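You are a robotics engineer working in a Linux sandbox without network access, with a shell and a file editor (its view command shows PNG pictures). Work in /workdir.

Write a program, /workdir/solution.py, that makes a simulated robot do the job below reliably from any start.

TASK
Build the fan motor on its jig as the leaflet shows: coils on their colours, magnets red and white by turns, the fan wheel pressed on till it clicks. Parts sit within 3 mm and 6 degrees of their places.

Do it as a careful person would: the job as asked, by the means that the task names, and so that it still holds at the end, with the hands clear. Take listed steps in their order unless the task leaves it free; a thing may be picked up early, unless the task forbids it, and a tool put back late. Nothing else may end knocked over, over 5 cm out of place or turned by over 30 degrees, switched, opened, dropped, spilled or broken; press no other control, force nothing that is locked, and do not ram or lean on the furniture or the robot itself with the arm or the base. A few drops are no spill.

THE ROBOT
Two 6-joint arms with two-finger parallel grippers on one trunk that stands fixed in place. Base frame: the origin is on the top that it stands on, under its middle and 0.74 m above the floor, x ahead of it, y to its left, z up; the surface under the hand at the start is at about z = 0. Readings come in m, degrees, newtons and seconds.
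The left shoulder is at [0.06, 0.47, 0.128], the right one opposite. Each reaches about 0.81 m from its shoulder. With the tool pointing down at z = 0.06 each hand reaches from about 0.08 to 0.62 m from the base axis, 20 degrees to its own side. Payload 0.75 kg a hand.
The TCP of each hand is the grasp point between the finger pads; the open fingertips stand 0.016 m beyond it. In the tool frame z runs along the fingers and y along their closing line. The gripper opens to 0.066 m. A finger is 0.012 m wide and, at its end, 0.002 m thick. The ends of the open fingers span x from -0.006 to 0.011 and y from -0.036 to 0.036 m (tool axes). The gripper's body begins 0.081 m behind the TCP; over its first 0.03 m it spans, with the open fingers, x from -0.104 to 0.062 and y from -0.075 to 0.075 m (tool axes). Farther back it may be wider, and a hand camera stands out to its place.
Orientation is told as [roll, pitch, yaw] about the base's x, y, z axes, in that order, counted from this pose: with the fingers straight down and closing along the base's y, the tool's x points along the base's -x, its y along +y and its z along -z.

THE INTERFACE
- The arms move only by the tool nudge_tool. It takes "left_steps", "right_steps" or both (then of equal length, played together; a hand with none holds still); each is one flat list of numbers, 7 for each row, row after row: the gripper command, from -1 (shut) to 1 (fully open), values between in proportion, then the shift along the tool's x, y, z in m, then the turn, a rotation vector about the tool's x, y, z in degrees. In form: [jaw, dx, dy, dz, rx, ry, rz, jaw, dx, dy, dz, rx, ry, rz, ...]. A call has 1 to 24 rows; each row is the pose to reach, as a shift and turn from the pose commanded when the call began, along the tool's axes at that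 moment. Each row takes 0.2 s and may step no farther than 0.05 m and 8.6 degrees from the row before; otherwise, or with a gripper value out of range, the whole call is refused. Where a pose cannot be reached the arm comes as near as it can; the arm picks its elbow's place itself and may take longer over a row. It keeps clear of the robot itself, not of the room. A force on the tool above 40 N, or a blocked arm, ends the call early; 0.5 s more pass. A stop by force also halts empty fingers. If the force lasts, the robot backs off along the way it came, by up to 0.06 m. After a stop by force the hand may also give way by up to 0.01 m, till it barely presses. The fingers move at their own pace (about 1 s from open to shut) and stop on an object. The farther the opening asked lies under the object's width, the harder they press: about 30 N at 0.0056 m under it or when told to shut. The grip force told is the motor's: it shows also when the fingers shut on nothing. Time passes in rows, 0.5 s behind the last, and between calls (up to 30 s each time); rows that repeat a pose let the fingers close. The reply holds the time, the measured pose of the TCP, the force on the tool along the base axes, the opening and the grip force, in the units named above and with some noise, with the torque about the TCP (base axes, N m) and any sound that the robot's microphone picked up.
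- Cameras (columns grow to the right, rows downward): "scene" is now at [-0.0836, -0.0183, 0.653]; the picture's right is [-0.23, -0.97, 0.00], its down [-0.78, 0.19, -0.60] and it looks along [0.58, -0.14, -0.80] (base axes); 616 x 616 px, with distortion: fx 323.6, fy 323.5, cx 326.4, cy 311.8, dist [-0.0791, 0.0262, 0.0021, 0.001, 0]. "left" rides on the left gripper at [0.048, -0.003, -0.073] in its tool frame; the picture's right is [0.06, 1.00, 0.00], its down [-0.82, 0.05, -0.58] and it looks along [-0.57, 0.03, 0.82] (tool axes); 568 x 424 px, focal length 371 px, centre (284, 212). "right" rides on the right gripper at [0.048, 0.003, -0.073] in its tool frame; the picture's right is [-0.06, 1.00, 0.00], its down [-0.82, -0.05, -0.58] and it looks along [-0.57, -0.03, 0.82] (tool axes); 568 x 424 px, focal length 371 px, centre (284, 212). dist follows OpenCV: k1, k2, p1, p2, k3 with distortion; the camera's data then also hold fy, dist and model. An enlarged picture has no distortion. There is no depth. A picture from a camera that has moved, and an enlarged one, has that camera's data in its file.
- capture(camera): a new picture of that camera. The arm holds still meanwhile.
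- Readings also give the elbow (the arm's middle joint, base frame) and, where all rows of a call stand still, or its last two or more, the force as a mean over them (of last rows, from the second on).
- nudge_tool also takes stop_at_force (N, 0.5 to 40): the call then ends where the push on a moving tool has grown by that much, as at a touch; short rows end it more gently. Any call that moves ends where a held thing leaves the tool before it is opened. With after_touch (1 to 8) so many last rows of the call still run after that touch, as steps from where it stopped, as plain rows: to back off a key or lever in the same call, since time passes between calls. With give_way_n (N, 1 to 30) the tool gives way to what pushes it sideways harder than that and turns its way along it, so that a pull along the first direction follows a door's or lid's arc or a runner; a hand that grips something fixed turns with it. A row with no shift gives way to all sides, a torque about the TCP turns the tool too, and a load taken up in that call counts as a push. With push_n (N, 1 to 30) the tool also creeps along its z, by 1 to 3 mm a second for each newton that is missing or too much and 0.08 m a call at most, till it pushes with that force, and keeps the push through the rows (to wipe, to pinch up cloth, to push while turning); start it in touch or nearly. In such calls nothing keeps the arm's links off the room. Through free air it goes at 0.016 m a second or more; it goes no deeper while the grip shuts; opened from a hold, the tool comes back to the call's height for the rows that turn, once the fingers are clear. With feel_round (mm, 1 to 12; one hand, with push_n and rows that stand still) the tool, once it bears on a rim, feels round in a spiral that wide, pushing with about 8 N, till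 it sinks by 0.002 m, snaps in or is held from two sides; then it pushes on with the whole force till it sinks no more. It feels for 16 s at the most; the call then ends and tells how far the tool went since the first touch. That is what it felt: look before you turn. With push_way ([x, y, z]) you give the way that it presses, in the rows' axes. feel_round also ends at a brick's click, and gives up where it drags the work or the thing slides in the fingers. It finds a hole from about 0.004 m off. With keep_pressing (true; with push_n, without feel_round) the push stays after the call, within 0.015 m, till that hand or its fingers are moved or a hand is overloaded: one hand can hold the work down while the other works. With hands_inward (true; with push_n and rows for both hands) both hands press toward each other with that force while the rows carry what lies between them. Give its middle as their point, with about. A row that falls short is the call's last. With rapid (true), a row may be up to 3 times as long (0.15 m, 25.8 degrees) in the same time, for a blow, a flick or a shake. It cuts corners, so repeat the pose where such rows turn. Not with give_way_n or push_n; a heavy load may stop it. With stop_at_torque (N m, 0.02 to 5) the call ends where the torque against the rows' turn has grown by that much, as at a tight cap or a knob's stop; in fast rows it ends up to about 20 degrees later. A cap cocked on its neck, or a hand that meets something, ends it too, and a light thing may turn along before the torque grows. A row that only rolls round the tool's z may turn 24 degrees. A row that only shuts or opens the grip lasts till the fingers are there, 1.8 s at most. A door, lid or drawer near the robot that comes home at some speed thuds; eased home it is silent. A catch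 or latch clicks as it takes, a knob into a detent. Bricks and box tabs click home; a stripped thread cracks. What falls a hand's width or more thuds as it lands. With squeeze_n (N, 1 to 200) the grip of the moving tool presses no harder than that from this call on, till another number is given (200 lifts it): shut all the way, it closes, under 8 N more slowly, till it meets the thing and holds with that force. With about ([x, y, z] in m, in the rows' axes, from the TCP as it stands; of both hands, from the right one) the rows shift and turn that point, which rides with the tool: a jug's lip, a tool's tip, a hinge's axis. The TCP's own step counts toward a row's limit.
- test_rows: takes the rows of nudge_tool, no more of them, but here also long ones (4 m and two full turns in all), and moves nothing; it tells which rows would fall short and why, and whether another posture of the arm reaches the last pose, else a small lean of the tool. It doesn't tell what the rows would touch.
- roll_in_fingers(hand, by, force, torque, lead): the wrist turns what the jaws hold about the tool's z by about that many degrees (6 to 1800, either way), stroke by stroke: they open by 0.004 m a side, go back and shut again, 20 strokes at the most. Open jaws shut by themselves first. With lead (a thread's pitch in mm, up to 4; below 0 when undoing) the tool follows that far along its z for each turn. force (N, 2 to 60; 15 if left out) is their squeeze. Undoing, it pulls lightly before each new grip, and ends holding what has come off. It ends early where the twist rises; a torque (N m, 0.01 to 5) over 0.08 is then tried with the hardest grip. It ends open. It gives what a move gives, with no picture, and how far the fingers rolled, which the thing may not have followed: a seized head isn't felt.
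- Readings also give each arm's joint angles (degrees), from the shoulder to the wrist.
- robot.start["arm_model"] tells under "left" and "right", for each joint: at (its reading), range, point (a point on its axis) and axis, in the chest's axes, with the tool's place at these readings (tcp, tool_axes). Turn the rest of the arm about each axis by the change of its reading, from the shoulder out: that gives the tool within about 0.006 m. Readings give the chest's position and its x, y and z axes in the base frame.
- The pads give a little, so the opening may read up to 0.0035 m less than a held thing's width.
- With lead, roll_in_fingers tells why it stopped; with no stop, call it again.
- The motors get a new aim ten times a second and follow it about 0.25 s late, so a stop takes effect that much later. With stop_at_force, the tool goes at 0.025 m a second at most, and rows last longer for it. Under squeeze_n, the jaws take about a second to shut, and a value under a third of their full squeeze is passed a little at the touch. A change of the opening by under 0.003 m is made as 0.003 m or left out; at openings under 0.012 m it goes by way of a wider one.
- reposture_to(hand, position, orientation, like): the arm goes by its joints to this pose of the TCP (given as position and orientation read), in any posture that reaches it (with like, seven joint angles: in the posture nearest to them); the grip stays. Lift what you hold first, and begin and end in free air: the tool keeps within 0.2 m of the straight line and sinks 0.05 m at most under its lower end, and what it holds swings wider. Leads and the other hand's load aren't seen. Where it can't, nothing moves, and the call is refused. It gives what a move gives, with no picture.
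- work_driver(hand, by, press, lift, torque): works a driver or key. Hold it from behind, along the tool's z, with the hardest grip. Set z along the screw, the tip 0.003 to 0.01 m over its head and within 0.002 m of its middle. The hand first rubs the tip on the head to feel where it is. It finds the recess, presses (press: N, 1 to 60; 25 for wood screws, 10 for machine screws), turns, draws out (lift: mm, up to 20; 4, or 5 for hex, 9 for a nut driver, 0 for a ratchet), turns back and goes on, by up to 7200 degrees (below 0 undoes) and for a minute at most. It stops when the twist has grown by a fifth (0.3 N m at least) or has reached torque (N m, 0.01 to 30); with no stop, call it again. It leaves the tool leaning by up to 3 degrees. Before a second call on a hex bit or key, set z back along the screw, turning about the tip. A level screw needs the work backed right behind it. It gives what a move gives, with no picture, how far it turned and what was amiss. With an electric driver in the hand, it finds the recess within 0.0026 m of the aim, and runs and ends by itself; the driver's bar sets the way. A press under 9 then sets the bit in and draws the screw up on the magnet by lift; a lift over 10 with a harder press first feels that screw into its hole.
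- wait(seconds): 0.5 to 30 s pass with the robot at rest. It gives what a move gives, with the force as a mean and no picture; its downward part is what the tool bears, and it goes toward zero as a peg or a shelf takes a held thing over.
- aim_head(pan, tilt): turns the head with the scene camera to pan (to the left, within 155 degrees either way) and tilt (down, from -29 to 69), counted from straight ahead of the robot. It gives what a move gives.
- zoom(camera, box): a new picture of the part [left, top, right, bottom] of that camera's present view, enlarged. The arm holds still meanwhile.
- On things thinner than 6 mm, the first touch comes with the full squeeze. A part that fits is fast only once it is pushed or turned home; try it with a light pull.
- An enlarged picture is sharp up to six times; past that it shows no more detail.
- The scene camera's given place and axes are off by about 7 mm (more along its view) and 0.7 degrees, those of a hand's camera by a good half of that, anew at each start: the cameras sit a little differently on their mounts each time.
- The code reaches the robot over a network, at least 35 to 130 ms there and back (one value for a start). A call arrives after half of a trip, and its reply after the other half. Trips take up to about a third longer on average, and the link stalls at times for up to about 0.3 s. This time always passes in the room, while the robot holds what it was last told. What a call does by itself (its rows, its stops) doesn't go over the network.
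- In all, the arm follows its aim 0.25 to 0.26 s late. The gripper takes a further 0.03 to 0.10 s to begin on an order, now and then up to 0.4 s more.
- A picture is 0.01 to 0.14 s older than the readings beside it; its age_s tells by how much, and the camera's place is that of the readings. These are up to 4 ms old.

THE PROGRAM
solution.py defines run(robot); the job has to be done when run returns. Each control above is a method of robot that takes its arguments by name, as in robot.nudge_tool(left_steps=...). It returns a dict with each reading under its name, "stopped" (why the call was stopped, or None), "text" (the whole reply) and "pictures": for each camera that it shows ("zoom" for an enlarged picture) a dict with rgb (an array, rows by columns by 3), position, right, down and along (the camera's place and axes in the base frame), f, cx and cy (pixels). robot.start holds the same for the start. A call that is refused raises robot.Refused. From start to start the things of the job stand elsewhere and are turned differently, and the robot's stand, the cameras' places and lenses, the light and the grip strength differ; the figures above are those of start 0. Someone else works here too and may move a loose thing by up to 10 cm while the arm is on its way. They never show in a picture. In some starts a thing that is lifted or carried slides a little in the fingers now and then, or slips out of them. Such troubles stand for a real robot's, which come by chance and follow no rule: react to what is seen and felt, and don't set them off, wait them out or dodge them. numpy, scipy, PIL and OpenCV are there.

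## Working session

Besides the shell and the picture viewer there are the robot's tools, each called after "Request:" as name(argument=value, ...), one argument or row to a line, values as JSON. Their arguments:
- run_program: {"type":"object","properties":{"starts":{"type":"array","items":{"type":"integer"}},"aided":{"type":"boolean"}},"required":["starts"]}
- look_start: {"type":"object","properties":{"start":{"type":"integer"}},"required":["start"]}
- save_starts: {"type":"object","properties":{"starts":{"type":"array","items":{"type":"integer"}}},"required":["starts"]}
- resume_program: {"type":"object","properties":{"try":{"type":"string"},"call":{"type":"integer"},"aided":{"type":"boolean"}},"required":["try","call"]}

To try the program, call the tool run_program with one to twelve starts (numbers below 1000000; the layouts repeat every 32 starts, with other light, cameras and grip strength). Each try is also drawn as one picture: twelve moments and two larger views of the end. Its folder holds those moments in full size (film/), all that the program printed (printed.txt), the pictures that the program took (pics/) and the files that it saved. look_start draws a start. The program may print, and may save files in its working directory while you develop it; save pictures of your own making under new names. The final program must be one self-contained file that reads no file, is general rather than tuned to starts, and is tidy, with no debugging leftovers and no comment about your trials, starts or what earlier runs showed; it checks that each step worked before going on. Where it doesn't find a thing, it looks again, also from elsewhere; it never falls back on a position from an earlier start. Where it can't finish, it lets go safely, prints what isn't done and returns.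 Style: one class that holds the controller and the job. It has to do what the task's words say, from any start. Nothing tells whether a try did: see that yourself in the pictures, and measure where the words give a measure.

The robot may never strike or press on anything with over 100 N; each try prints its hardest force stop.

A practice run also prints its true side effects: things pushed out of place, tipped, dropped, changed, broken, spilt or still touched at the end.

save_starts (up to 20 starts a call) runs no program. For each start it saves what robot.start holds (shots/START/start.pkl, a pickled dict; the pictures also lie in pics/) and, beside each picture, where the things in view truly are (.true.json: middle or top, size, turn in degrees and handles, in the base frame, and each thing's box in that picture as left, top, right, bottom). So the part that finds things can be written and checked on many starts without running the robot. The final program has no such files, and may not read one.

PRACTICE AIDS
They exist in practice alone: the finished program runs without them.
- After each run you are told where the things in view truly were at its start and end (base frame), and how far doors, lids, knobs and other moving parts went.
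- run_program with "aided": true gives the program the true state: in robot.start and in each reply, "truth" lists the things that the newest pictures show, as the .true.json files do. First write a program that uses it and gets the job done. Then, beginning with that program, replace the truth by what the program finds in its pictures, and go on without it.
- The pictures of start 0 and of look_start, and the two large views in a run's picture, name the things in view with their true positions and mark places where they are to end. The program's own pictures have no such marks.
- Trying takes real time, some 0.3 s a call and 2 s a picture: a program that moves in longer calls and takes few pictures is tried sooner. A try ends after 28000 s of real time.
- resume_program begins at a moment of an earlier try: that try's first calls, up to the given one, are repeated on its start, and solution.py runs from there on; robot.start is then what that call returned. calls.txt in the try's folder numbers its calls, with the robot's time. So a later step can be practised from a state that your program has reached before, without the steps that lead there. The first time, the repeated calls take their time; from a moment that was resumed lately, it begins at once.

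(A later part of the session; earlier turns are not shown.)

```bash
cd /workdir && cat src/e_look.py src/f_plan.py
```

```text
    # ------------------------------------------------------------ looking

    def look(self, arm):
        """A picture from the hand's camera, placed by the arm's calibration, the fingers masked."""
        view = view_of(self.robot.capture(camera=arm.side)["pictures"][arm.side])
        arm.q = inverse(arm.side, view.T @ inv(arm.given_mount))
        view.T = arm.mount
        for sign in (-1, 1):
            outline = project(view, finger_points(arm.gap, sign, FINGER[:, 0])).round().astype(np.int32)
            cv2.fillConvexPoly(view.clear, cv2.convexHull(outline), 0)
        view.clear = cv2.erode(view.clear, np.ones((9, 9)))
        view.T = self.tool(arm) @ arm.mount
        return view

    def viewpoint(self, arm, tool, back):
        """A pose drawn back from a tool pose, from which the camera sees that place well."""
        T = tool @ pose((0.28 * back, 0, -back))
        return shifted(T, max(0, self.safe_height(arm) - apply(T, TIP)[2]) * UP)

    def look_at(self, arm, place, heading, lean, back):
        arm.opening = MAX_GAP
        self.travel(arm, self.viewpoint(arm, touch_pose(place, heading, lean), back))
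        return self.look(arm)

    def views_of(self, arm, place, back):
        """Pictures of a place from up to three sides, each taken when it is asked for."""
        outward = place - SHOULDER[arm.side]
        far = norm(outward[:2]) > 0.55
        for turn, lean in ((0, 22), (24, 22), (-24, 22)) if far else ((0, 8), (60, 0), (-60, 0)):
            heading = bearing_of(outward) + turn
            if self.strain(arm, self.viewpoint(arm, touch_pose(place, heading, lean), back)) < np.inf:
                yield self.look_at(arm, place, heading, lean, back)

    def calibrate_camera(self, arm):
        """Finds where the camera truly sits on the hand, from the fingers' outline."""
        sign = np.sign(SHOULDER[arm.side][1])
        for heading in (-50, -90, -20):
            self.travel(arm, pose((0.25, sign * 0.33, 0.17), tool_axes(sign * heading, -20)))
            found = NS(T=np.eye(4), covariance=spread(0.004, 0.004, 0.4, 0.4))
            for gap, span in ((0.026, 0.012), (0.06, 0.002)):
                self.open_to(arm, gap)
                view = view_of(self.robot.capture(camera=arm.side)["pictures"][arm.side])
                view.T = arm.given_mount
                found = lock(view, fingers(arm.gap), found.T, found.covariance + spread(3e-4, 3e-4, 0, 0), span)
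                if found.score < 0.6:
                    break
            else:
                arm.mount = inv(found.T) @ arm.given_mount
                return
        print(f"The {arm.side} camera does not find its fingers; its given place is used.")

    def calibrate(self, arm):
        """Fits the camera to the hand, and the arm to the jig."""
        self.calibrate_camera(arm)
        jig = self.built[0]
        for view in self.views_of(arm, apply(jig.T, 0.02 * UP), 0.12):
            arm.calibrated |= self.locate_built(arm, view, jig)
        if not arm.calibrated:
            raise RuntimeError(f"the {arm.side} camera does not find the jig")

    def around(self, arm, thing):
        """What may hide a thing from this arm's camera."""
        others = [other for other in self.built + self.loose if other is not thing and apart(other.T, thing.T) < 0.2]
        if arm.held:
            others.append(NS(model=arm.held.model, T=self.tool(arm) @ arm.in_hand))
        return others

    def locate(self, arm, view, thing, slack, span, turns=(0,)):
        """Finds a thing, and shares its offset between its own place and the arm's calibration.

        slack is the covariance of the thing's pose. This is one step of a Kalman filter.
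        """
        tool, steps = self.tool(arm), np.diag(CALIBRATION_SIGMA * 1e-3)
        lever = np.transpose([difference(tool @ inv(true_pose(arm.side, arm.calibration + step, arm.q)) @ thing.T,
                                         thing.T) / step.sum() for step in steps])
        covariance = arm.covariance + np.diag(0.03 * CALIBRATION_SIGMA) ** 2
        noise = spread(2e-4, 5e-4, 1.5, 1) if thing.model.small else spread(1e-4, 2e-4, 0.15, 0.1)
        total = lever @ covariance @ lever.T + slack + noise
        span += 2.5 * np.sqrt(np.diag(lever @ covariance @ lever.T)[:2].max())
        found = lock(view, thing.model, thing.T, total, span, self.around(arm, thing), turns)
        if found.score < 0.5 or found.count < (60 if thing.kind == "jig" else 25):
            return False
        offset = np.linalg.solve(total, difference(found.T, thing.T))
        gain = covariance @ lever.T @ inv(total)
        arm.calibration = arm.calibration + covariance @ lever.T @ offset
        arm.covariance = covariance - gain @ (total - found.covariance) @ gain.T
        thing.T = changed(thing.T, slack @ offset)
        view.T = self.tool(arm) @ arm.mount
        return True

    def locate_loose(self, arm, view, part, roughly):
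        if astray(part):
            return self.locate(arm, view, part, spread(0.002, 0.002, 3, 2), 0.004)
        slack = spread(0.012, 2e-4, 0.1, 6) if roughly else spread(0.001, 2e-4, 0.1, 1)
        turns = range(-18, 19, 3) if roughly and part.model.period else (0,)
        return self.locate(arm, view, part, slack, 0.03 if roughly else 0.004, turns)

    def locate_neighbours(self, view, part):
        """Corrects the places of the small parts that stand round a part."""
        others = [other for other in self.loose if other.model.small and other is not part and not astray(other)]
        found = recognise(view, [other.kind for other in others], part.T[:2, 3], part.model.radius + 0.05)
        for seen in distinct(found, self.built + without(self.loose, *others)):
            alike = [other for other in others if other.kind == seen.kind and apart(other.T, seen.T) < 0.12]
            if alike:
                known = min(alike, key=lambda other: apart(other.T, seen.T))
                known.T, others = seen.T, without(others, known)

    def locate_built(self, arm, view, thing):
        slack = {"jig": spread(0, 0, 0, 0), "stator board": spread(2e-4, 1e-4, 0.05, 0.2),
                 "rotor disc": spread(3e-4, 3e-4, 0.3, 6), "fan wheel": spread(3e-4, 5e-4, 0.3, 2)}[thing.kind]
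        turns = range(-24, 25, 3) if thing.kind == "rotor disc" else (0,)
        if not self.locate(arm, view, thing, slack, 0.004, turns):
            return False
        for other in self.built:
            if other.model.small and other.step.base == thing.kind:
                other.T = thing.T @ other.step.seat
        return True

    def locate_held(self, arm, view):
        """Measures how the held part lies in the fingers, in which it may have slid."""
        tool, model = self.tool(arm), arm.held.model
        if model.small:     # it lies in front of the fingers
            view = NS(**{**vars(view), "clear": np.ones_like(view.clear)})
        found = lock(view, model, tool @ arm.as_gripped, spread(0.002, 0.002, 3, 3), 0.006)
        if found.score < 0.7:
            slid = lock(view, model, tool @ arm.in_hand, spread(0.004, 0.004, 8, 4), 0.008)
            found = slid if slid.score > found.score + 0.1 else found
        if found.score > 0.45:
            arm.in_hand = inv(tool) @ found.T

    def confirm(self, arm, view, parts):
        """Counts those parts of one layer as built that the picture shows in their seats; returns the others."""
        base = self.in_build(parts[0].step.base)
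        self.locate_built(arm, view, base if parts[0].model.small else self.built[0])
        for part in parts:
            seat, period = base.T @ part.step.seat, part.model.period
            seat = seat @ upright(0, 0, yaw=whole_turns(yaw_of(inv(seat) @ part.T), period))
            found = lock(view, part.model, seat, spread(0.002, 0.002, 3, 3), 0.004, self.around(arm, part))
            off = inv(seat) @ found.T
            if found.score > 0.55 and norm(off[:2, 3]) < 0.002 and abs(off[2, 3]) < 0.0025 and tilt_of(off) < 4:
                part.T = seat if part.model.small else found.T
                self.built, self.loose = self.built + [part], without(self.loose, part)
        return without(parts, *self.built)

    def inspect(self, parts):
        """Makes sure that a layer's parts are still in their seats, before the next layer hides them."""
        self.built, self.loose = without(self.built, *parts), self.loose + parts
        place = apply(self.in_build(parts[0].step.base).T, 0.02 * UP)
        arm = self.nearer_arm(place)
        for view in self.views_of(arm, place, 0.08):
            parts = self.confirm(arm, view, parts)
            if not parts:
                return
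        raise RuntimeError(f"a {parts[0].kind} is not in its seat")

    def hunt(self, part):
        """Looks from several sides for a part that fell or sits wrong, near where it last was."""
        place = np.r_[part.T[:2, 3], 0.02]
        arm, views = self.nearer_arm(place), []
        for view in self.views_of(arm, place, 0.08):
            if part.step and apart(part.T, self.built[0].T) < 0.08 and not self.confirm(arm, view, [part]):
                return
            views.append(view)
        part.T, part.step = track_down(views, part.model, place, self.around(arm, part)), None
        if part.T is None:
            self.loose = without(self.loose, part)

    def bench_views(self, pan):
        """Enlarged pictures of the whole bench from the head, with the arms out of the way."""
        for arm in self.arms:
            self.park(arm)
        self.robot.aim_head(pan=pan, tilt=62)
        whole = view_of(self.robot.capture(camera="scene")["pictures"]["scene"])
        size = np.array(whole.clear.shape[::-1])
        for x in (0.14, 0.44):
            for y in (-0.45, -0.15, 0.15, 0.45):
                half = 0.23 * whole.f / apply(inv(whole.T), (x, y, 0))[2]
                middle = project(whole, (x, y, 0)).clip(half, size - half)
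                box = np.r_[middle - half, middle + half].tolist()
                yield view_of(self.robot.zoom(camera="scene", box=box)["pictures"]["zoom"]), (x, y)

    def missing(self):
        """The kinds of the things whose places aren't known."""
        kinds = ["jig"] + [step.kind for step in STEPS]
        for thing in self.built + self.loose:
            kinds.remove(thing.kind)
        return kinds

    def note(self, found):
        for thing in distinct(found, self.built + self.loose):
            if thing.kind in self.missing():
                (self.built if thing.kind == "jig" else self.loose).append(thing)

    def survey(self):
        """Finds the jig and all that stands on the bench anew, from the head."""
        self.loose = [part for part in self.loose if astray(part)]
        for pan in (0, 20, -20):
            if self.missing():
                self.note([thing for view, middle in self.bench_views(pan)
                           for thing in recognise(view, self.missing(), middle, 0.2)])

    def comb(self, kind):
        """Searches with the hands' cameras for a part that the head doesn't see: on the jig, then on the bench."""
        part = NS(kind=kind, model=MODELS[kind], step=None, T=shifted(self.built[0].T, JIG_TOP * UP))
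        self.loose.append(part)
        self.hunt(part)
        for row, y in enumerate(np.arange(0.6, -0.61, -0.15)):
            for x in (0.08, 0.27, 0.46)[::-1 if row % 2 else 1]:
                if any(part.kind == kind for part in self.loose):
                    return
                place = np.array([x, y, 0])
                for view in islice(self.views_of(self.nearer_arm(place), place, 0.14), 1):
                    self.note(recognise(view, self.missing(), place[:2], 0.16))

    # ------------------------------------------------------------ planning

    def obstacles(self, part):
        """The bench and everything on it but the part, as upright cylinders (x, y, radius, top)."""
        cylinders = [(*other.T[:2, 3], other.model.radius + 0.003, other.T[2, 3] + other.model.height * (1 if other.model.small else 0.6))
                     for other in self.loose if other is not part]
        for thing in self.built + self.loose:
            if thing is not part:
                cylinders += [(*apply(thing.T, (x, y, 0))[:2], radius + 0.0005, thing.T[2, 3] + top + 0.001)
                              for x, y, radius, _, top in thing.model.solids]
        return np.array(cylinders + [(0, 0, 1, -0.002)])

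    def strain(self, arm, T):
        """What a tool pose costs the arm: much near the end of its reach and its joints' limits."""
        q = joints_for(arm.side, arm.calibration, T)
        if not (36 < q[2] < 170 and -80 < q[1] < 66 and abs(q[3]) < 75 and 15 < q[4] < 118 and abs(q[5]) < 160):
            return np.inf
        return (max(0, 62 - q[2]) / 15) ** 2 + (q[3] / 45) ** 2 + (q[5] / 120) ** 2

    def crowding(self, arm, T, points, obstacles, wall):
        """What a tool pose costs in nearness to the things, the robot and the leaflet behind."""
        points = apply(T, points)
        to_things = clearance(points, obstacles)
        to_robot = clearance(points - arm.calibration[8:11], ROBOT)
        to_wall = wall - (points[:, 0] - 0.6 * points[:, 2]).max()
        return ((max(0, 0.004 - to_things) / 0.0012) ** 2 + (max(0, 0.02 - to_robot) / 0.008) ** 2
                + (max(0, 0.01 - to_wall) / 0.01) ** 2)

    def grips(self, arm, part, T, headings, lean, opening, lifts=(0,)):
        """For each heading, the cost of holding the part at T, and the lift that makes it least."""
        points, obstacles = hand_points(part.model.width + opening), self.obstacles(part)
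        wall = max(self.built[0].T[0, 3] + 0.13, T[0, 3] + part.model.radius + 0.02)
        result = np.tile([np.inf, 0], (len(headings), 1))
        for row, heading in zip(result, headings):
            tool = grip_pose(part.model, T, heading, lean)
            strain = max(self.strain(arm, tool), self.strain(arm, shifted(tool, (0.085 - tool[2, 3]) * UP)))
            if strain < np.inf:
                row[:] = min((strain + lift / 0.005 + self.crowding(arm, shifted(tool, lift * UP), points, obstacles, wall),
                              lift) for lift in lifts)
        return result.T

    def ways(self, part, start, goal, depth=0.0):
        """Arms, leans and headings that take a part from start to goal, the cheapest first."""
        headings = np.arange(-180, 180, 10)
        turn = wrapped(yaw_of(goal) - yaw_of(start)) if part.model.period else 0
        fits = (headings[:, None] - headings) % (part.model.period or 10) == 0
        lifts = np.arange(0, max(depth - 0.005, 0.001), 0.003)
        ways = [NS(cost=np.inf)]
        for lean in (0, 8, -10, 15, -20, 21, 27, -30, 33):
            for arm in self.arms:
                pick, _ = self.grips(arm, part, start, headings, lean, PICK_ROOM)
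                if pick.min() + (lean / 18) ** 2 >= ways[0].cost + 2:
                    continue
                place, lift = self.grips(arm, part, goal, headings + turn, lean, RELEASE_ROOM, lifts)
                costs = np.where(fits, pick[:, None] + place + (lean / 18) ** 2, np.inf)
                ways += [NS(cost=costs[i, j], arm=arm, part=part, lean=lean, pick=headings[i],
                            place=headings[j] + turn, lift=lift[j]) for i, j in enumerate(costs.argmin(1))]
                ways.sort(key=lambda way: way.cost)
        return ways

    def plan(self, part, goal, depth=0.0):
        """The cheapest way to the goal that the robot agrees to and that has not failed before."""
        for way in self.ways(part, part.T, goal, depth)[:40]:
            if way.cost == np.inf:
                break
            grip = grip_pose(part.model, part.T, way.pick, way.lean)
            if any(norm(difference(grip, T) * (30, 30, 30, 2, 2, 2)) < 0.5 for T in self.failed_grips):
                continue
            margin = 0.012 * direction(bearing_of(SHOULDER[way.arm.side] - grip[:3, 3])) - 0.008 * UP
            if self.in_reach(way.arm, [self.viewpoint(way.arm, grip, 0.06), shifted(grip, margin)]):
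                return way
        return NS(cost=np.inf, part=part)

    def free_spots(self, part, near):
        """Places on the bench, well apart and with room for the part, the nearest to a point first."""
        things = [(*thing.T[:2, 3], thing.model.radius, 1) for thing in self.built + self.loose if thing is not part]
        cylinders = np.vstack([things, ROBOT + (0, 0, 0.04, 1)])
        grid = np.array([(x, y, 0) for x in np.arange(0.1, 0.45, 0.01) for y in np.arange(-0.4, 0.41, 0.01)])
        room = np.array([clearance(point[None], cylinders) for point in grid]) - part.model.radius
        merit = np.minimum(room, 0.035) - 0.05 * norm(grid[:, :2] - near, axis=1) - (room < 0.003)
        spots = []
        while merit.max() > -0.5 and len(spots) < 5:
            spots.append(grid[merit.argmax(), :2])
            merit[norm(grid[:, :2] - spots[-1], axis=1) < 0.08] = -1
        return spots

    def stopover(self, part, goal, depth):
        """The cheapest place to set a part down and grip it anew on its way to the goal."""
        options = [NS(cost=np.inf)]
        for spot in self.free_spots(part, (0.2, 0))[:3]:
            for yaw in range(0, part.model.period or 1, 60):
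                T = upright(*spot, 0, yaw)
                options.append(NS(T=T, cost=self.ways(part, part.T, T)[0].cost + self.ways(part, T, goal, depth)[0].cost))
        return min(options, key=lambda option: option.cost)
```

```bash
cd /workdir && cat src/g_job.py; cat tail.py; cat rep.py resume.py tmp/hover.py
```

```text
    # ------------------------------------------------------------ handling

    def approach(self, plan):
        """Goes over the part and finds it and its neighbours with the hand's camera."""
        arm, part = plan.arm, plan.part
        arm.opening = part.model.width + PICK_ROOM
        grip = grip_pose(part.model, part.T, plan.pick, plan.lean)
        self.travel(arm, self.viewpoint(arm, grip, 0.06 if part.model.small else 0.09))
        view = self.look(arm)
        if not self.locate_loose(arm, view, part, roughly=True):
            raise RuntimeError(f"the {part.kind} is not where it was seen")
        self.locate_neighbours(view, part)

    def reach_for(self, plan, goal, depth=0.0):
        """Approaches the part, by another plan if the close look shows this one to be crowded."""
        part = plan.part

        def crowded():
            return self.grips(plan.arm, part, part.T, [plan.pick], plan.lean, PICK_ROOM)[0, 0]

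        expected = crowded()
        self.approach(plan)
        if crowded() > expected + 1.5:
            plan = self.plan(part, goal, depth)
            if plan.cost == np.inf:
                raise RuntimeError(f"no hand gets at the {part.kind}")
            self.approach(plan)
        return plan

    def pick(self, plan):
        """Grips the part after a close look and lifts it."""
        arm, part, model = plan.arm, plan.part, plan.part.model
        grip = grip_pose(model, part.T, plan.pick, plan.lean)
        self.move(arm, shifted(grip, (model.height - model.grip + 0.01) * UP))
        if not self.locate_loose(arm, self.look(arm), part, roughly=False):
            raise RuntimeError(f"the {part.kind} is no longer in its place")
        grip = grip_pose(model, part.T, plan.pick, plan.lean)
        self.failed_grips.append(grip)
        self.settle(arm, grip, 0.001, 0.0012, pace=0.01)
        self.open_to(arm, 0)
        if abs(arm.gap - model.width) > 0.005:
            raise RuntimeError(f"the fingers missed the {part.kind}")
        self.failed_grips.pop()
        arm.held, self.loose = part, without(self.loose, part)
        in_hand = inv(self.tool(arm)) @ part.T
        arm.in_hand = arm.as_gripped = shifted(in_hand, (0, -apply(in_hand, model.grip * UP)[1], 0))
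        self.rise(arm, part.T[2, 3] + model.grip + 0.03)
        self.locate_held(arm, self.look(arm))

    def lower(self, arm, seat, floor=0.0):
        """Goes down in short steps to floor above the seat, or till stopped; the height reached."""
        height, stalls = self.miss(arm, seat)[2], 0
        while height > floor + 0.0012 and stalls < 2:
            aim = max(height - 0.0045, floor - 0.001) - 0.002 * stalls
            self.move(arm, shifted(seat, aim * UP), pace=0.002, free=False)
            before, height = height, self.miss(arm, seat)[2]
            stalls = stalls + 1 if height > before - 0.001 else 0
        return height

    def release(self, arm, model):
        """Opens a little, lifts the fingers off the part and draws back to see it."""
        tool = self.tool(arm)
        self.open_to(arm, arm.gap + RELEASE_ROOM + 0.001)
        self.move(arm, shifted(tool, (model.height - model.grip + 0.012) * UP), pace=0.008)
        arm.opening = MAX_GAP
        self.move(arm, self.viewpoint(arm, tool, 0.05))

    def give_up_hold(self, arm):
        """Counts the held part as loose again, where it is now."""
        part, arm.held = arm.held, None
        part.T = self.tool(arm) @ arm.in_hand
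        self.loose.append(part)
        return part

    def set_down(self, arm, T):
        """Stands the held part on the bench at T."""
        self.travel(arm, shifted(T @ inv(arm.in_hand), 0.02 * UP))
        self.locate_held(arm, self.look(arm))
        self.settle(arm, shifted(T @ inv(arm.in_hand), 0.004 * UP), 0.002, 0.002)
        self.lower(arm, T @ inv(arm.in_hand), -0.001)
        part = self.give_up_hold(arm)
        part.T, part.step = upright(*part.T[:2, 3], 0, yaw_of(part.T)), None
        self.release(arm, part.model)

    def put(self, plan, step):
        """Lines the held part up over its seat, lowers it in and lets go."""
        arm, part, base = plan.arm, plan.part, self.in_build(step.base)
        yaw, part.step = yaw_of(part.T) + plan.place - plan.pick, step

        def goal(shift):
            seat = base.T @ step.seat
            turn = wrapped(yaw - yaw_of(seat))
            turn = whole_turns(turn, part.model.period) if part.model.period else turn
            return shifted(seat @ upright(0, 0, yaw=turn) @ inv(arm.in_hand), shift)

        def line_up(shift):
            view = self.look(arm)
            self.locate_held(arm, view)
            if part.model.small:    # a large part hides its base
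                self.locate_built(arm, view, base)
            self.settle(arm, goal(shift + step.depth * UP), 0.0007, 0.0015)

        self.travel(arm, goal((step.depth + 0.02) * UP))
        line_up(0.006 * UP)
        for aside in TRIES:
            line_up(aside + 0.002 * UP)
            if self.lower(arm, goal(aside), plan.lift) < max(plan.lift + 0.002, step.snag):
                return self.release(arm, self.give_up_hold(arm).model)
            self.rise(arm, apply(goal(aside), TIP)[2] + step.depth + 0.006)
        raise RuntimeError(f"the {part.kind} does not go into its place")

    def turn_true(self, arm, disc, heading, lean):
        """Turns the rotor on its bearing back to the angle that the leaflet shows."""
        for _ in range(3):
            turn = wrapped(yaw_of(self.in_build(disc.step.base).T) - yaw_of(disc.T), disc.model.period)
            if abs(turn) < 1.5:
                return
            arm.opening = disc.model.width + 0.008
            grip = grip_pose(disc.model, shifted(disc.T, 0.005 * UP), heading, lean)
            self.move(arm, shifted(grip, 0.015 * UP))
            self.settle(arm, grip, 0.0007, 0.0015)
            self.open_to(arm, 0)
            turned = disc.T @ upright(0, 0, yaw=turn)
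            self.move(arm, turned @ inv(disc.T) @ self.tool(arm), free=False)
            disc.T = turned
            self.release(arm, disc.model)
            self.locate_built(arm, self.look(arm), disc)

    def press_home(self):
        """Presses straight down on the fan wheel's middle with shut fingers, ever harder, till it clicks."""
        wheel = self.in_build("fan wheel")
        plan = self.plan(wheel, wheel.T)
        if plan.cost == np.inf:
            raise RuntimeError(f"no hand gets at the {wheel.kind}")
        arm = plan.arm
        self.study(arm, wheel, plan.pick, plan.lean)
        touch = touch_pose(apply(wheel.T, wheel.model.height * UP), plan.pick, plan.lean)
        self.move(arm, shifted(touch, 0.02 * UP))
        self.open_to(arm, 0)
        self.settle(arm, shifted(touch, 0.003 * UP), 0.001, 0.0015)
        self.lower(arm, touch, -0.002)
        q, start = arm.q, inverse(arm.side, arm.command)
        try:
            for force in PRESS_FORCES:
                if not self.clicked:
                    self.send(arm, [forward(arm.side, start + give(arm.side, q, -force * UP))] * 3)
            self.send(arm, [forward(arm.side, start)])
            self.move(arm, shifted(touch, 0.02 * UP))
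        except RuntimeError:    # the robot's own force stop has ended the push
            self.draw_back(arm)
        if not self.clicked:
            raise RuntimeError(f"the {wheel.kind} has not clicked")

    # ------------------------------------------------------------ the job

    def steps_left(self):
        return [step for step in STEPS if all(thing.step is not step for thing in self.built)]

    def in_build(self, kind):
        return next(thing for thing in self.built if thing.kind == kind)

    def study(self, arm, thing, heading, lean):
        """Looks at the top of the build with the empty hand, which calibrates the arm there."""
        for back in (0.04, 0.08):
            view = self.look_at(arm, apply(thing.T, thing.model.height * UP), heading, lean, back)
            if self.locate_built(arm, view, thing):
                return
        raise RuntimeError(f"the {thing.kind} is not to be seen in its place")

    def choose(self, step):
        """The plan for a step; a part that no single grip suits is first set down elsewhere."""
        goal = self.in_build(step.base).T @ step.seat
        if all(part.kind != step.kind for part in self.loose):
            self.comb(step.kind)
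        parts = [part for part in self.loose if part.kind == step.kind]
        if not parts:
            raise RuntimeError(f"no {step.kind} is to be seen")
        parts = [part for part in parts if astray(part)] or parts
        plan = min((self.plan(part, goal, step.depth) for part in parts), key=lambda plan: plan.cost)
        if plan.cost > 12:
            stop = self.stopover(plan.part, goal, step.depth)
            first = self.plan(plan.part, stop.T) if stop.cost < plan.cost - 5 else NS(cost=np.inf)
            if first.cost < np.inf:
                first = self.reach_for(first, stop.T)
                self.pick(first)
                self.set_down(first.arm, upright(*stop.T[:2, 3], 0, yaw_of(first.part.T) + first.place - first.pick))
                plan = self.plan(plan.part, goal, step.depth)
        if plan.cost == np.inf:
            raise RuntimeError(f"no hand gets the {step.kind} to its place")
        return plan

    def do_step(self, step):
        base, large = self.in_build(step.base), not MODELS[step.kind].small
        layer = [thing for thing in self.built if thing.model.small and thing.step.base == step.base]
        if large and layer:
            self.inspect(layer)
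        plan = self.reach_for(self.choose(step), base.T @ step.seat, step.depth)
        arm = plan.arm
        if large:   # it will be put in blind, by the calibration that a look at its seat gives
            self.study(arm, base, plan.place, plan.lean)
            if base.kind == "rotor disc":
                self.turn_true(arm, base, plan.place, plan.lean)
            calibration = arm.calibration
            self.approach(plan)
            self.pick(plan)
            arm.calibration = calibration
        else:
            self.pick(plan)
        self.clicked = False
        self.put(plan, step)
        if self.confirm(arm, self.look(arm), [plan.part]):
            raise RuntimeError(f"the {step.kind} is not seen in its seat")

    def put_aside(self, arm):
        """Stands the held part on a free place nearby."""
        part = arm.held
        here = self.tool(arm) @ arm.in_hand
        options = []
        for spot in self.free_spots(part, here[:2, 3]):
            for turn in range(-90, 91, 15):
                T = upright(*spot, 0, yaw_of(here) + turn)
                tool = T @ inv(arm.in_hand)
                options.append((self.strain(arm, tool) + self.crowding(
                    arm, tool, hand_points(arm.gap + RELEASE_ROOM), self.obstacles(part), np.inf), T))
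        self.set_down(arm, min(options, key=lambda option: option[0])[1])

    def free_hands(self):
        """After trouble: lifts the hands clear and sets down what they hold."""
        for arm in self.arms:
            if self.lost_hold(arm):
                self.give_up_hold(arm)
            if not arm.held and arm.opening == 0:
                self.open_to(arm, arm.gap + RELEASE_ROOM)
            if not arm.parked:
                self.draw_back(arm)
            if arm.held:
                self.put_aside(arm)

    def take_stock(self):
        """Finds out where everything is."""
        for part in [part for part in self.loose if astray(part)]:
            self.hunt(part)
        self.survey()
        if not self.built:
            raise RuntimeError("the jig is not to be seen")
        for arm in self.arms:
            if not arm.calibrated:
                self.calibrate(arm)

    def undone(self):
        return [f"{step.kind} on the {step.base}" for step in self.steps_left()] or (
            [] if self.clicked else ["fan wheel pressed home"])

    def build(self):
        """Works through the leaflet; after any trouble it takes stock anew and goes on from there."""
        in_a_row, in_all = 0, 0
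        while self.undone() and in_a_row < 6 and in_all < 25:
            try:
                if in_a_row:
                    self.free_hands()
                if in_a_row or not self.built:
                    self.take_stock()
                if self.steps_left():
                    self.do_step(self.steps_left()[0])
                elif not self.clicked:
                    self.press_home()
                in_a_row = 0
            except Exception as trouble:
                print(f"Trouble: {trouble}.")
                in_a_row, in_all = in_a_row + 1, in_all + 1
        self.finish()

    def finish(self):
        """Lets go, takes the hands away and tells how it stands."""
        for _ in range(3):
            try:
                self.free_hands()
                for arm in self.arms:
                    self.park(arm)
                break
            except Exception as trouble:
                print(f"Trouble: {trouble}.")
        print(f"Not done: {', '.join(self.undone())}." if self.undone() else "The fan motor is built.")


def run(robot):
    FanMotorBuilder(robot).build()


# ================= development only
import pickle as _pk, time as _time, traceback as _tb
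_LOG=[]; _B=FanMotorBuilder; _t0=_time.time(); _N=[0]
def _f(x,k=1e3,n=1): return '['+' '.join('%.*f'%(n,v*k) for v in np.ravel(x))+']'
_TXT=open('log.txt','w',buffering=1)
def _say(*a): _print('#%d'%_N[0],*a,file=_TXT)
class _Robot:
    def __init__(s,r): s._r=r; s.start=r.start; s.Refused=r.Refused
    def __getattr__(s,name):
        def call(**k):
            r=getattr(s._r,name)(**k); _N[0]+=1
            extra=[l for l in r['text'].split('\n') if not l.startswith(('clock','left_','right_','chest','head','stops so far')) and 'joints allow' not in l] if name not in('capture','zoom') and r['text']!='every row is in reach' else []
            if extra or r.get('stopped'): _say('  TEXT',name,r.get('stopped'),extra)
            if 'truth' in r: s.truth=r['truth']
            s.last=r if 'left_force' in r else getattr(s,'last',None)
            return r
        return call
_view_of=view_of
def view_of(p):
    v=_view_of(p); v.rgb=np.asarray(p['rgb']); v.call=_N[0]; return v
_lock=lock; _JPG={}
def lock(view,model,expected,covariance,span,others=(),turns=(0,)):
    r=_lock(view,model,expected,covariance,span,others,turns)
    name=lambda m:next((k for k,v in MODELS.items() if v is m),'fingers')
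    if view.call not in _JPG: _JPG[view.call]=cv2.imencode('.jpg',view.rgb,[cv2.IMWRITE_JPEG_QUALITY,97,cv2.IMWRITE_JPEG_SAMPLING_FACTOR,cv2.IMWRITE_JPEG_SAMPLING_FACTOR_444])[1]
    _LOG.append(dict(call=view.call,kind=name(model),VT=view.T.copy(),f=view.f,centre=view.centre,clear=np.packbits(view.clear),expected=expected,cov=covariance,span=span,turns=turns,T=r.T,score=r.score,
                     others=[(name(o.model),o.T) for o in others],who=_WHO[0],model=model if name(model)=='fingers' else None))
    d=difference(r.T,expected); _say('   lock',_WHO[0],name(model),'s%.2f n%d'%(r.score,r.count),_f(d[:3]),_f(d[3:],57.3))
    return r
_WHO=['']
def _wrap(name,after=None,before=None):
    f=getattr(_B,name)
    def g(s,*a,**k):
        if before: before(s,*a,**k)
        old=_WHO[0]; _WHO[0]=name if name!='locate' else old; n=_N[0]
        try: r=f(s,*a,**k)
        finally: _WHO[0]=old
        if after: after(s,r,_N[0]-n,*a,**k)
        return r
    setattr(_B,name,g)
for _n in('locate_loose','locate_built','locate_held','calibrate_camera'): _wrap(_n)
_wrap('survey',lambda s,r,n,*a,**k:_say('survey missing',s.missing(),[(t.kind,_f(t.T[:2,3],n=0),int(yaw_of(t.T))) for t in s.built[:1]+s.loose]))
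_wrap('settle',lambda s,r,n,arm,goal,*a,**k:_say('   settle',n,_f(s.miss(arm,goal))))
_wrap('lower',lambda s,r,n,arm,seat,floor:_say('   lower',n,'floor %.0f'%(floor*1e3),_f(s.miss(arm,seat)),'F',s.robot.last[arm.side+'_force']))
_T=[0]
_wrap('open_to',lambda s,r,n,arm,o:_say('   gap %.1f -> %.1f'%(o*1e3,arm.gap*1e3),_f(difference(inv(_T[0])@s.tool(arm),np.eye(4))[:3])),lambda s,arm,o:_T.__setitem__(0,s.tool(arm)))
_wrap('pick',before=lambda s,p:_say('PICK',p.part.kind,p.arm.side,_f(p.part.T[:3,3],n=0),'cost %.1f lean %d pick %d place %d lift %.0f t=%d'%(p.cost,p.lean,p.pick,p.place,p.lift*1e3,_time.time()-_t0)))
def _truth(s,part):
    t=[t for t in getattr(s.robot,'truth',[]) if part.kind.split()[-1] in t['name'] and norm(np.subtract(t['centre'][:2],part.T[:2,3]))<.02+.02*(not part.model.small)]
    return [(x['centre'],x.get('foot_top_z'),x.get('yaw'),x.get('tilt')) for x in t]
_wrap('confirm',lambda s,r,n,arm,view,parts:[_say('NOT SEATED' if any(p is x for x in r) else 'SEATED',p.kind,_f(p.T[:3,3]),int(yaw_of(p.T)),_truth(s,p)) for p in parts if len(parts)==1 or any(p is x for x in r)])
_wrap('hunt',lambda s,r,n,p:_say('HUNTED',p.kind,None if p.T is None else (_f(p.T[:3,3]),int(yaw_of(p.T)),int(tilt_of(p.T)),_truth(s,p)),'t=%d'%(_time.time()-_t0)))
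_wrap('comb',lambda s,r,n,k:_say('COMBED',k,n,s.missing()))
_track=track_down; _HUNTS=[]
def track_down(views,model,place,others):
    _HUNTS.append(([dict(rgb=v.rgb,T=v.T,f=v.f,centre=v.centre,clear=v.clear,call=v.call) for v in views],next(k for k,v in MODELS.items() if v is model),place,[(o.kind,o.T) for o in others]))
    _pk.dump(_HUNTS,open('hunts.pkl','wb')); return _track(views,model,place,others)
_STATES=[]; _RESUME=None
def _save(s,*a):
    for t in s.loose+s.built: t.model=None; t.step=t.step and [x is t.step for x in STEPS].index(True)+1
    _STATES.append((_N[0],len(s.built),_pk.dumps({k:v for k,v in vars(s).items() if k not in('robot','prepare')})))
    for t in s.loose+s.built: t.model=MODELS[t.kind]; t.step=t.step and STEPS[t.step-1]
_wrap('do_step',before=_save)
_wrap('press_home',lambda s,r,n:_say('PRESSED',s.clicked,n,_truth(s,s.built[-1])),_save)
_wrap('turn_true',lambda s,r,n,arm,t,*a:_say('TURNED',n,'%.1f'%yaw_of(t.T),_truth(s,t)))
_wrap('set_down',before=lambda s,arm,T:_say('SETDOWN',arm.held.kind,_f(T[:2,3],n=0)))
_wrap('free_hands',before=lambda s:_say('FREE_HANDS',[(a.side,a.held and a.held.kind,round(a.gap*1e3,1)) for a in s.arms]))
_print=print
def print(*a,**k):
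    _print(*a,**k)
    if 'file' not in k: _say('PRINT',*a)
    import sys
    if sys.exc_info()[0] and sys.exc_info()[0] is not RuntimeError: _say(_tb.format_exc())
def run(robot):
    if _RESUME:
        b=_B.__new__(_B); b.robot=_Robot(robot); vars(b).update(_pk.loads(_RESUME[2])); _N[0]=_RESUME[0]
        for t in b.loose+b.built: t.model=MODELS[t.kind]; t.step=t.step and STEPS[t.step-1]
        for a in b.arms: vars(a).setdefault('calibrated',True)
    else: b=_B(_Robot(robot))
    try: b.build()
    except Exception: print(_tb.format_exc()[-400:]); _say(_tb.format_exc())
    finally:
        _pk.dump((_LOG,_JPG),open('log.pkl','wb')); _pk.dump(_STATES,open('states.pkl','wb'))
        for a in b.arms: _say(a.side,'cal',_f(a.calibration[:8],1),_f(a.calibration[8:14]),'bias',_f(a.bias,1,2))
        _TXT.flush(); T=open('log.txt').read(); print('t=%d'%(_time.time()-_t0),'built',len(b.built),'clicked',b.clicked,'notseated',T.count('NOT SEATED'),'setdown',T.count('SETDOWN'))
import sys,glob,re
# rep.py RUN: the unusual lines of each log
for d in sorted(glob.glob(f'/workdir/runs/{sys.argv[1]}*')):
    print('==',d.split('/')[-1])
    try: L=open(d+'/log.txt').read().split('\n')
    except Exception: continue
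    lowers=0
    for i,l in enumerate(L):
        m=re.search(r'lock (\w*) (.*) s([\d.]+) n(\d+) \[(.*?)\] \[(.*?)\]',l); show=False
        if 'PICK' in l: lowers=0; show=float(re.search(r'cost ([\d.]+)',l)[1])>10
        if ' lower ' in l: lowers+=1; show=lowers>1 and 'floor -2' not in l
        if any(k in l for k in('PRINT','NOT SEATED','SETDOWN','FREE_HANDS','PRESSED','TURNED','Traceback','HUNTED','COMBED','Error')): show=True
        if 'PRINT t=' in l or 'motor is built' in l: show=False
        if 'TEXT' in l and 'test_rows' not in l and "['heard: snap']" not in l: show=True
        if 'survey missing' in l and 'missing []' not in l: show=True
        if m and m[1]=='locate_held' and (float(m[3])<.5 or max(abs(float(x)) for x in m[5].split())>2.5 or max(abs(float(x)) for x in m[6].split())>5): show=True
        if m and m[1]=='locate_loose' and float(m[3])<.6: show=True
        if ' settle ' in l and int(l.split()[2])>=10: show=True
        if show: print(l[:int(sys.argv[2]) if len(sys.argv)>2 else 150])
import sys,glob,pickle,os
# resume.py RUN NBUILT [extra.py]: dev build that goes on from the state with NBUILT things built
d=glob.glob(f"/workdir/runs/{sys.argv[1]}*")[0]
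st=[s for s in pickle.load(open(d+"/states.pkl","rb")) if s[1]==int(sys.argv[2])][0]
open("/workdir/tmp/res.py","w").write("_RESUME=%r\n"%(st,)+(open(sys.argv[3]).read() if len(sys.argv)>3 else ""))
os.system("/workdir/build.sh dev tmp/res.py"); print("try",os.path.basename(d),"call",st[0])
import glob,re,sys,numpy as np
for kind in('stator board','rotor disc','fan wheel'):
    print(kind)
    for d in sorted(glob.glob('runs/026_*')):
        L=open(d+'/log.txt').read().split('\n'); idx=[i for i,l in enumerate(L) if 'SEATED '+kind in l]
        if not idx: continue
        j=idx[0]; i=max(k for k in range(j) if 'PICK '+kind in L[k]); out=[]
        for l in L[i:j]:
            m=re.search(r'lock locate_built (\w+).* s([\d.]+) n(\d+) \[(.*?)\]',l)
            if m and (float(m[2])>=.5 and int(m[3])>=25): out.append('%s n%s[%s]'%(m[1][:2],m[3],m[4]))
            if ' lower ' in l: out.append('L'+re.search(r'\[(.*?)\]',l)[1].split()[2])
        print(' ',d[5:].replace('_start',':'),' '.join(out))
```

```bash
cd /workdir && python3 tmp/hover.py && python3 rep.py 026 170 | head -120
```

```text
stator board
  026:33 L4.9 L9.4 L9.9 L3.2 L9.4 L9.2 L10.3 L10.1 L0.3 ji n156[-1.7 0.8 -0.0]
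  026:35 L1.1 ji n144[-0.1 0.0 0.1]
  026:36 L-0.1 ji n173[-0.0 0.2 0.1]
  026:37 L1.0 ji n145[-0.1 0.1 -0.3]
  026:38 L1.1 ji n144[-0.0 0.4 -0.1]
  026:39 L0.3 ji n113[0.3 -0.2 0.1]
rotor disc
  026:33 L11.0 L10.8 L11.2 L11.3 L11.9 L0.1 ji n104[-1.0 -0.7 0.0]
  026:35 L-0.5 ji n131[-0.3 0.2 -0.3]
  026:36 L11.1 L-0.2 ji n171[-0.2 -0.1 0.0]
  026:37 L-0.5 ji n111[-0.9 -1.0 -0.4]
  026:38 L0.9 ji n116[-0.3 -0.3 -0.0]
  026:39 L-0.1 ji n139[-0.6 0.5 0.3]
fan wheel
  026:33 L0.5 ji n87[1.1 -0.2 0.1]
  026:35 L0.8 ji n97[0.2 -0.4 0.1]
  026:36 L0.2 ji n144[0.0 0.3 0.3]
  026:37 L0.8 ji n116[0.6 0.3 0.2]
  026:38 L0.1 ji n142[-0.4 -0.6 0.4]
  026:39 L-0.0 ji n55[0.9 -0.4 0.5]
== 026_start33
#79    lower 3 floor 0 [0.5 -1.7 9.4] F [-0.3, 1.0, 3.5]
#81    lock locate_held stator board s0.95 n157 [-1.7 2.4 0.3] [5.1 3.7 -1.4]
#88    lower 3 floor 0 [0.3 -1.7 9.9] F [-0.6, 0.3, 3.0]
#90    lock locate_held stator board s0.95 n153 [-1.9 2.5 0.3] [5.9 4.6 -1.7]
#102    lower 9 floor 0 [-0.7 0.1 3.2] F [-1.6, 3.5, 1.6]
#104    lock locate_held stator board s0.94 n153 [-2.0 2.7 0.2] [6.6 5.1 -1.7]
#114    lower 4 floor 0 [1.2 -1.7 9.4] F [-2.8, 3.8, 4.8]
#116    lock locate_held stator board s0.93 n145 [-2.3 2.9 0.2] [7.3 6.2 -2.4]
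#122    lower 3 floor 0 [-0.1 -0.9 9.2] F [-1.6, 2.0, 3.6]
#124    lock locate_held stator board s0.94 n146 [-2.6 3.2 0.2] [8.4 6.9 -4.4]
#132    lower 3 floor 0 [0.7 -1.5 10.3] F [-0.3, 2.6, 3.1]
#134    lock locate_held stator board s0.95 n143 [-2.9 3.3 0.1] [8.9 7.6 -4.9]
#139    lower 3 floor 0 [1.1 -2.1 10.1] F [0.6, 0.6, 4.9]
#141    lock locate_held stator board s0.94 n141 [-3.0 3.5 0.0] [9.9 8.1 -5.4]
#150    lower 4 floor 0 [-1.1 -0.5 0.3] F [0.5, -0.4, 0.1]
#162    lock locate_loose red coil s0.02 n1 [2.1 -0.4 0.3] [0.1 0.2 -0.0]
#162 PRINT Trouble: the red coil is no longer in its place.
#162 FREE_HANDS [('left', None, 32.8), ('right', None, 65.9)]
#226   TEXT nudge_tool stopped in row 8 (left hand): the held thing left the tool; the commanded pose is now the measured one ['stopped in row 8 (left hand): the held thi
#226 PRINT Trouble: the left arm was stopped: stopped in row 8 (left hand): the held thing left the tool; the commanded pose is now the measured one.
#226 FREE_HANDS [('left', 'red coil', 0.0), ('right', None, 65.9)]
#234 HUNTED red coil ('[324.2 78.0 -1.2]', 0, 1, [([0.322, 0.072, 0.008], [0.0, 0.016], -99.0, 0)]) t=266
#352    lower 7 floor 0 [-0.2 0.4 -0.5] F [0.8, -1.6, 0.6]
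#601    lower 2 floor 0 [0.9 1.7 10.8] F [1.5, 3.1, 9.8]
#603    lock locate_held rotor disc s0.74 n98 [-1.5 -3.5 0.7] [-7.4 3.1 -1.9]
#608    lower 3 floor 0 [1.3 2.0 11.2] F [1.6, 2.0, 10.8]
#610    lock locate_held rotor disc s0.78 n103 [-1.7 -4.2 0.5] [-9.2 3.9 -2.2]
#615    lower 3 floor 0 [1.2 1.7 11.3] F [-0.1, -0.1, 10.6]
#617    lock locate_held rotor disc s0.80 n104 [-1.9 -5.0 0.5] [-11.3 4.3 -2.8]
#622    lower 3 floor 0 [1.4 2.1 11.9] F [-0.7, -2.5, 5.3]
#624    lock locate_held rotor disc s0.79 n101 [-1.9 -5.3 0.2] [-12.1 4.7 -2.8]
#629    lower 4 floor 0 [0.2 0.3 0.1] F [-2.3, -2.4, -0.3]
#820 TURNED 8 0.5 [([0.34, -0.049, 0.048], [0.035, 0.062], 150.0, 0)]
#859 PRESSED True 15 []
#859 FREE_HANDS [('left', None, 65.9), ('right', None, 0.0)]
== 026_start35
#327 PRINT Trouble: no hand gets the yellow coil to its place.
#327 FREE_HANDS [('left', None, 65.5), ('right', None, 66.0)]
#531    lock locate_held bearing s0.62 n85 [1.4 1.8 -2.7] [3.1 -2.8 0.0]
#639 PICK red magnet right [93 -340 0] cost 11.1 lean -20 pick 70 place 10 lift 0 t=664
#759 TURNED 9 60.6 [([0.291, -0.049, 0.048], [0.035, 0.062], -30.0, 0)]
#798 PRESSED True 15 []
#798 FREE_HANDS [('left', None, 65.8), ('right', None, 0.0)]
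== 026_start36
#158    lower 3 floor 6 [-0.2 0.4 6.1] F [-2.4, 3.7, -0.4]
#261    lock locate_held blue coil s0.68 n40 [1.1 -0.4 0.3] [-2.9 -5.8 -0.1]
#266    lock locate_held blue coil s0.71 n40 [-1.2 1.3 0.7] [5.8 5.3 -0.0]
#272    lock locate_held blue coil s0.70 n41 [-0.6 1.4 0.5] [6.1 2.6 -0.0]
#400 PRINT Trouble: no hand gets the blue coil to its place.
#400 FREE_HANDS [('left', None, 65.5), ('right', None, 65.5)]
#485    lock locate_held bearing s0.58 n79 [-1.4 0.5 -1.7] [2.4 6.6 0.0]
#538    lower 4 floor 0 [-0.8 -0.5 -0.2] F [-2.7, -2.9, -0.3]
#644    lock locate_held white magnet s0.80 n56 [0.1 0.3 -2.6] [1.2 -0.5 -0.0]
#729 TURNED 8 60.2 [([0.34, -0.101, 0.048], [0.035, 0.062], 150.0, 0)]
#773 PRESSED True 15 []
#773 FREE_HANDS [('left', None, 65.8), ('right', None, 0.0)]
== 026_start37
#561 TURNED 8 -1.0 [([0.34, 0.0, 0.048], [0.035, 0.062], -150.0, 0)]
#598 PRESSED True 17 []
#598 FREE_HANDS [('left', None, 0.0), ('right', None, 65.7)]
== 026_start38
#232    lock locate_loose yellow coil s0.04 n3 [0.5 2.9 -0.2] [-0.7 0.1 -0.1]
#232 PRINT Trouble: the yellow coil is no longer in its place.
#232 FREE_HANDS [('left', None, 32.8), ('right', None, 65.8)]
#621 TURNED 0 1.4 [([0.291, -0.049, 0.048], [0.035, 0.062], -29.0, 0)]
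#657 PRESSED True 15 []
#657 FREE_HANDS [('left', None, 65.5), ('right', None, 0.0)]
== 026_start39
#43    lock locate_loose stator board s0.20 n51 [-22.8 13.9 0.1] [0.0 -0.0 19.8]
#43 PRINT Trouble: the stator board is not where it was seen.
#43 FREE_HANDS [('left', None, 28.1), ('right', None, 65.9)]
#340    lock locate_loose bearing s0.59 n81 [1.0 0.0 0.2] [0.0 0.0 -0.0]
#403 SETDOWN red magnet [200 0]
#480 SETDOWN red magnet [200 0]
#530 SETDOWN white magnet [200 0]
#605 SETDOWN white magnet [200 0]
#649 TURNED 0 61.5 [([0.339, 0.1, 0.048], [0.035, 0.062], 151.0, 0)]
#687 PRESSED True 15 []
#687 FREE_HANDS [('left', None, 0.0), ('right', None, 65.9)]
```

View /workdir/start0/pics/000_scene.png

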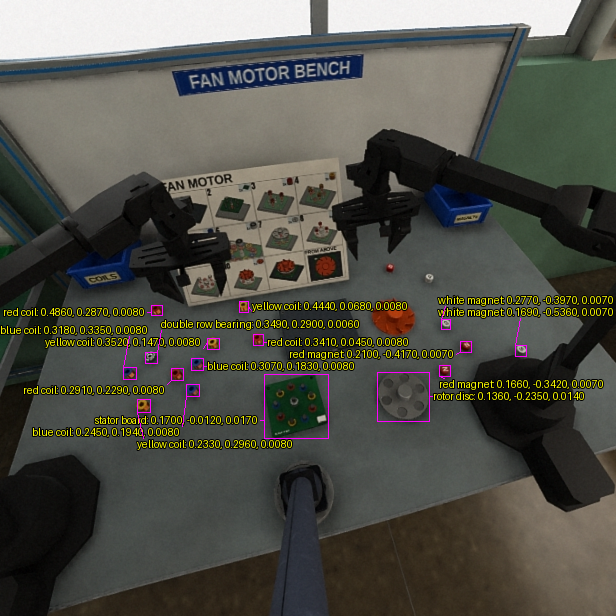

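```bash
cd /workdir && sed -n 1,75p runs/026_start33/log.txt | cut -c1-170 | grep -v survey
```

```text
#14    gap 26.0 -> 26.1 [-0.7 -0.6 0.4]
#15    lock calibrate_camera fingers s0.98 n102 [-1.7 -2.9 -1.8] [0.1 -0.3 0.3]
#16    gap 60.0 -> 60.1 [-0.1 0.0 -0.1]
#17    lock calibrate_camera fingers s0.98 n102 [0.1 0.0 -0.2] [0.0 0.0 -0.0]
#19    lock locate_built jig s0.93 n183 [10.3 -1.3 -6.4] [2.6 -2.6 -0.8]
#21    lock locate_built jig s0.95 n182 [0.3 1.9 1.0] [0.1 -0.4 0.4]
#23    lock locate_built jig s0.93 n188 [-0.6 0.1 0.3] [0.1 0.0 -0.1]
#26    gap 26.0 -> 26.1 [-0.3 0.4 -0.2]
#27    lock calibrate_camera fingers s0.99 n103 [1.4 -2.7 -4.7] [0.1 -0.3 -0.4]
#28    gap 60.0 -> 60.1 [-0.4 -0.0 -0.2]
#29    lock calibrate_camera fingers s0.99 n103 [0.1 -0.0 -0.2] [-0.0 0.0 0.0]
#31    lock locate_built jig s0.87 n148 [12.3 -2.2 -3.5] [-0.2 -3.6 0.6]
#33    lock locate_built jig s0.84 n181 [-1.2 -1.8 1.6] [-0.8 -0.4 -0.3]
#35    lock locate_built jig s0.87 n147 [-5.2 -0.5 -0.3] [-0.2 0.1 -0.2]
#39    lock locate_loose stator board s0.92 n254 [5.3 1.8 -1.6] [0.2 -0.3 0.1]
#41    lock locate_built jig s0.91 n131 [-0.0 -1.4 0.3] [-0.2 -0.0 0.1]
#43    lock locate_loose stator board s0.91 n242 [-2.0 2.9 0.3] [0.2 -0.1 -0.1]
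#43 PICK stator board left [250 129 0] cost 1.1 lean 15 pick -90 place -56 lift 0 t=73
#45    lock locate_loose stator board s0.96 n191 [0.7 -0.9 -0.1] [0.2 -0.2 0.1]
#49    settle 4 [-0.1 -0.5 -0.7]
#50    gap 0.0 -> 15.2 [0.1 -0.5 -0.0]
#52    lock locate_held stator board s0.94 n148 [-0.0 1.5 0.6] [-0.1 0.1 0.1]
#56    lock locate_held stator board s0.92 n145 [-0.8 1.3 0.6] [-0.1 0.0 0.0]
#62    settle 6 [0.6 -0.1 -0.2]
#63    lock locate_held stator board s0.94 n148 [-0.8 1.3 0.6] [-0.1 0.0 0.0]
#66    settle 3 [-0.5 0.3 -0.9]
#71    lower 5 floor 0 [0.7 -1.9 4.9] F [-1.2, 0.6, 9.2]
#73    lock locate_held stator board s0.93 n155 [-1.3 2.1 0.6] [4.1 2.3 -0.6]
#76    settle 3 [0.5 -0.0 -1.0]
#79    lower 3 floor 0 [0.5 -1.7 9.4] F [-0.3, 1.0, 3.5]
#81    lock locate_held stator board s0.95 n157 [-1.7 2.4 0.3] [5.1 3.7 -1.4]
#85    settle 4 [-0.4 0.0 -1.2]
#88    lower 3 floor 0 [0.3 -1.7 9.9] F [-0.6, 0.3, 3.0]
#90    lock locate_held stator board s0.95 n153 [-1.9 2.5 0.3] [5.9 4.6 -1.7]
#93    settle 3 [0.3 0.1 1.0]
#102    lower 9 floor 0 [-0.7 0.1 3.2] F [-1.6, 3.5, 1.6]
#104    lock locate_held stator board s0.94 n153 [-2.0 2.7 0.2] [6.6 5.1 -1.7]
#110    settle 6 [0.6 -0.2 0.9]
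#114    lower 4 floor 0 [1.2 -1.7 9.4] F [-2.8, 3.8, 4.8]
#116    lock locate_held stator board s0.93 n145 [-2.3 2.9 0.2] [7.3 6.2 -2.4]
#119    settle 3 [-0.2 0.1 -1.3]
#122    lower 3 floor 0 [-0.1 -0.9 9.2] F [-1.6, 2.0, 3.6]
#124    lock locate_held stator board s0.94 n146 [-2.6 3.2 0.2] [8.4 6.9 -4.4]
#129    settle 5 [0.1 0.1 0.0]
#132    lower 3 floor 0 [0.7 -1.5 10.3] F [-0.3, 2.6, 3.1]
#134    lock locate_held stator board s0.95 n143 [-2.9 3.3 0.1] [8.9 7.6 -4.9]
#136    settle 2 [-0.7 0.3 1.1]
#139    lower 3 floor 0 [1.1 -2.1 10.1] F [0.6, 0.6, 4.9]
#141    lock locate_held stator board s0.94 n141 [-3.0 3.5 0.0] [9.9 8.1 -5.4]
#146    settle 5 [0.3 0.4 1.2]
#150    lower 4 floor 0 [-1.1 -0.5 0.3] F [0.5, -0.4, 0.1]
#151    gap 20.8 -> 21.1 [-0.2 1.4 0.1]
#154    lock locate_built jig s0.98 n156 [-1.7 0.8 -0.0] [-0.1 0.0 -0.2]
#154    lock confirm stator board s0.96 n261 [-0.0 0.6 -0.3] [0.1 -0.1 0.1]
#154 SEATED stator board [340.0 -41.9 11.7] 0 [([0.34, -0.049, 0.029], [0.012, 0.047], -90.0, 0)]
#160    lock locate_loose red coil s0.91 n74 [7.4 -4.0 0.1] [0.4 -0.0 -0.0]
#160 PICK red coil left [281 373 0] cost 0.7 lean 15 pick -30 place -70 lift 0 t=183
#162    lock locate_loose red coil s0.02 n1 [2.1 -0.4 0.3] [0.1 0.2 -0.0]
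#162 PRINT Trouble: the red coil is no longer in its place.
#162 FREE_HANDS [('left', None, 32.8), ('right', None, 65.9)]
#180    lock locate_loose red coil s0.90 n73 [6.2 -3.7 0.0] [0.4 -0.3 -0.0]
#180 PICK red coil left [289 308 0] cost 0.7 lean 15 pick -40 place -70 lift 0 t=209
#182    lock locate_loose red coil s0.87 n69 [-0.3 -0.6 0.2] [-0.1 -0.7 0.0]
#185    settle 3 [1.1 -0.3 0.2]
#186    gap 0.0 -> 19.1 [1.1 -0.0 0.2]
#188    lock locate_held red coil s0.85 n69 [-1.4 1.2 1.2] [0.1 -0.2 -0.0]
#192    lock locate_held red coil s0.85 n69 [-0.7 1.9 1.5] [-0.2 -0.2 -0.0]
#192    lock locate_built stator board s0.95 n161 [1.9 2.1 -1.0] [0.2 -0.1 0.3]
#193    settle 1 [0.4 -0.0 0.6]
#194    lock locate_held red coil s0.88 n71 [-0.7 1.8 1.4] [-0.3 -0.2 -0.0]
#194    lock locate_built stator board s0.96 n134 [-1.1 -0.9 0.6] [-0.0 -0.1 -0.1]
#202    settle 8 [0.1 0.4 -0.8]
#206    lower 4 floor 0 [0.0 0.0 0.6] F [0.1, 0.1, 1.4]
```

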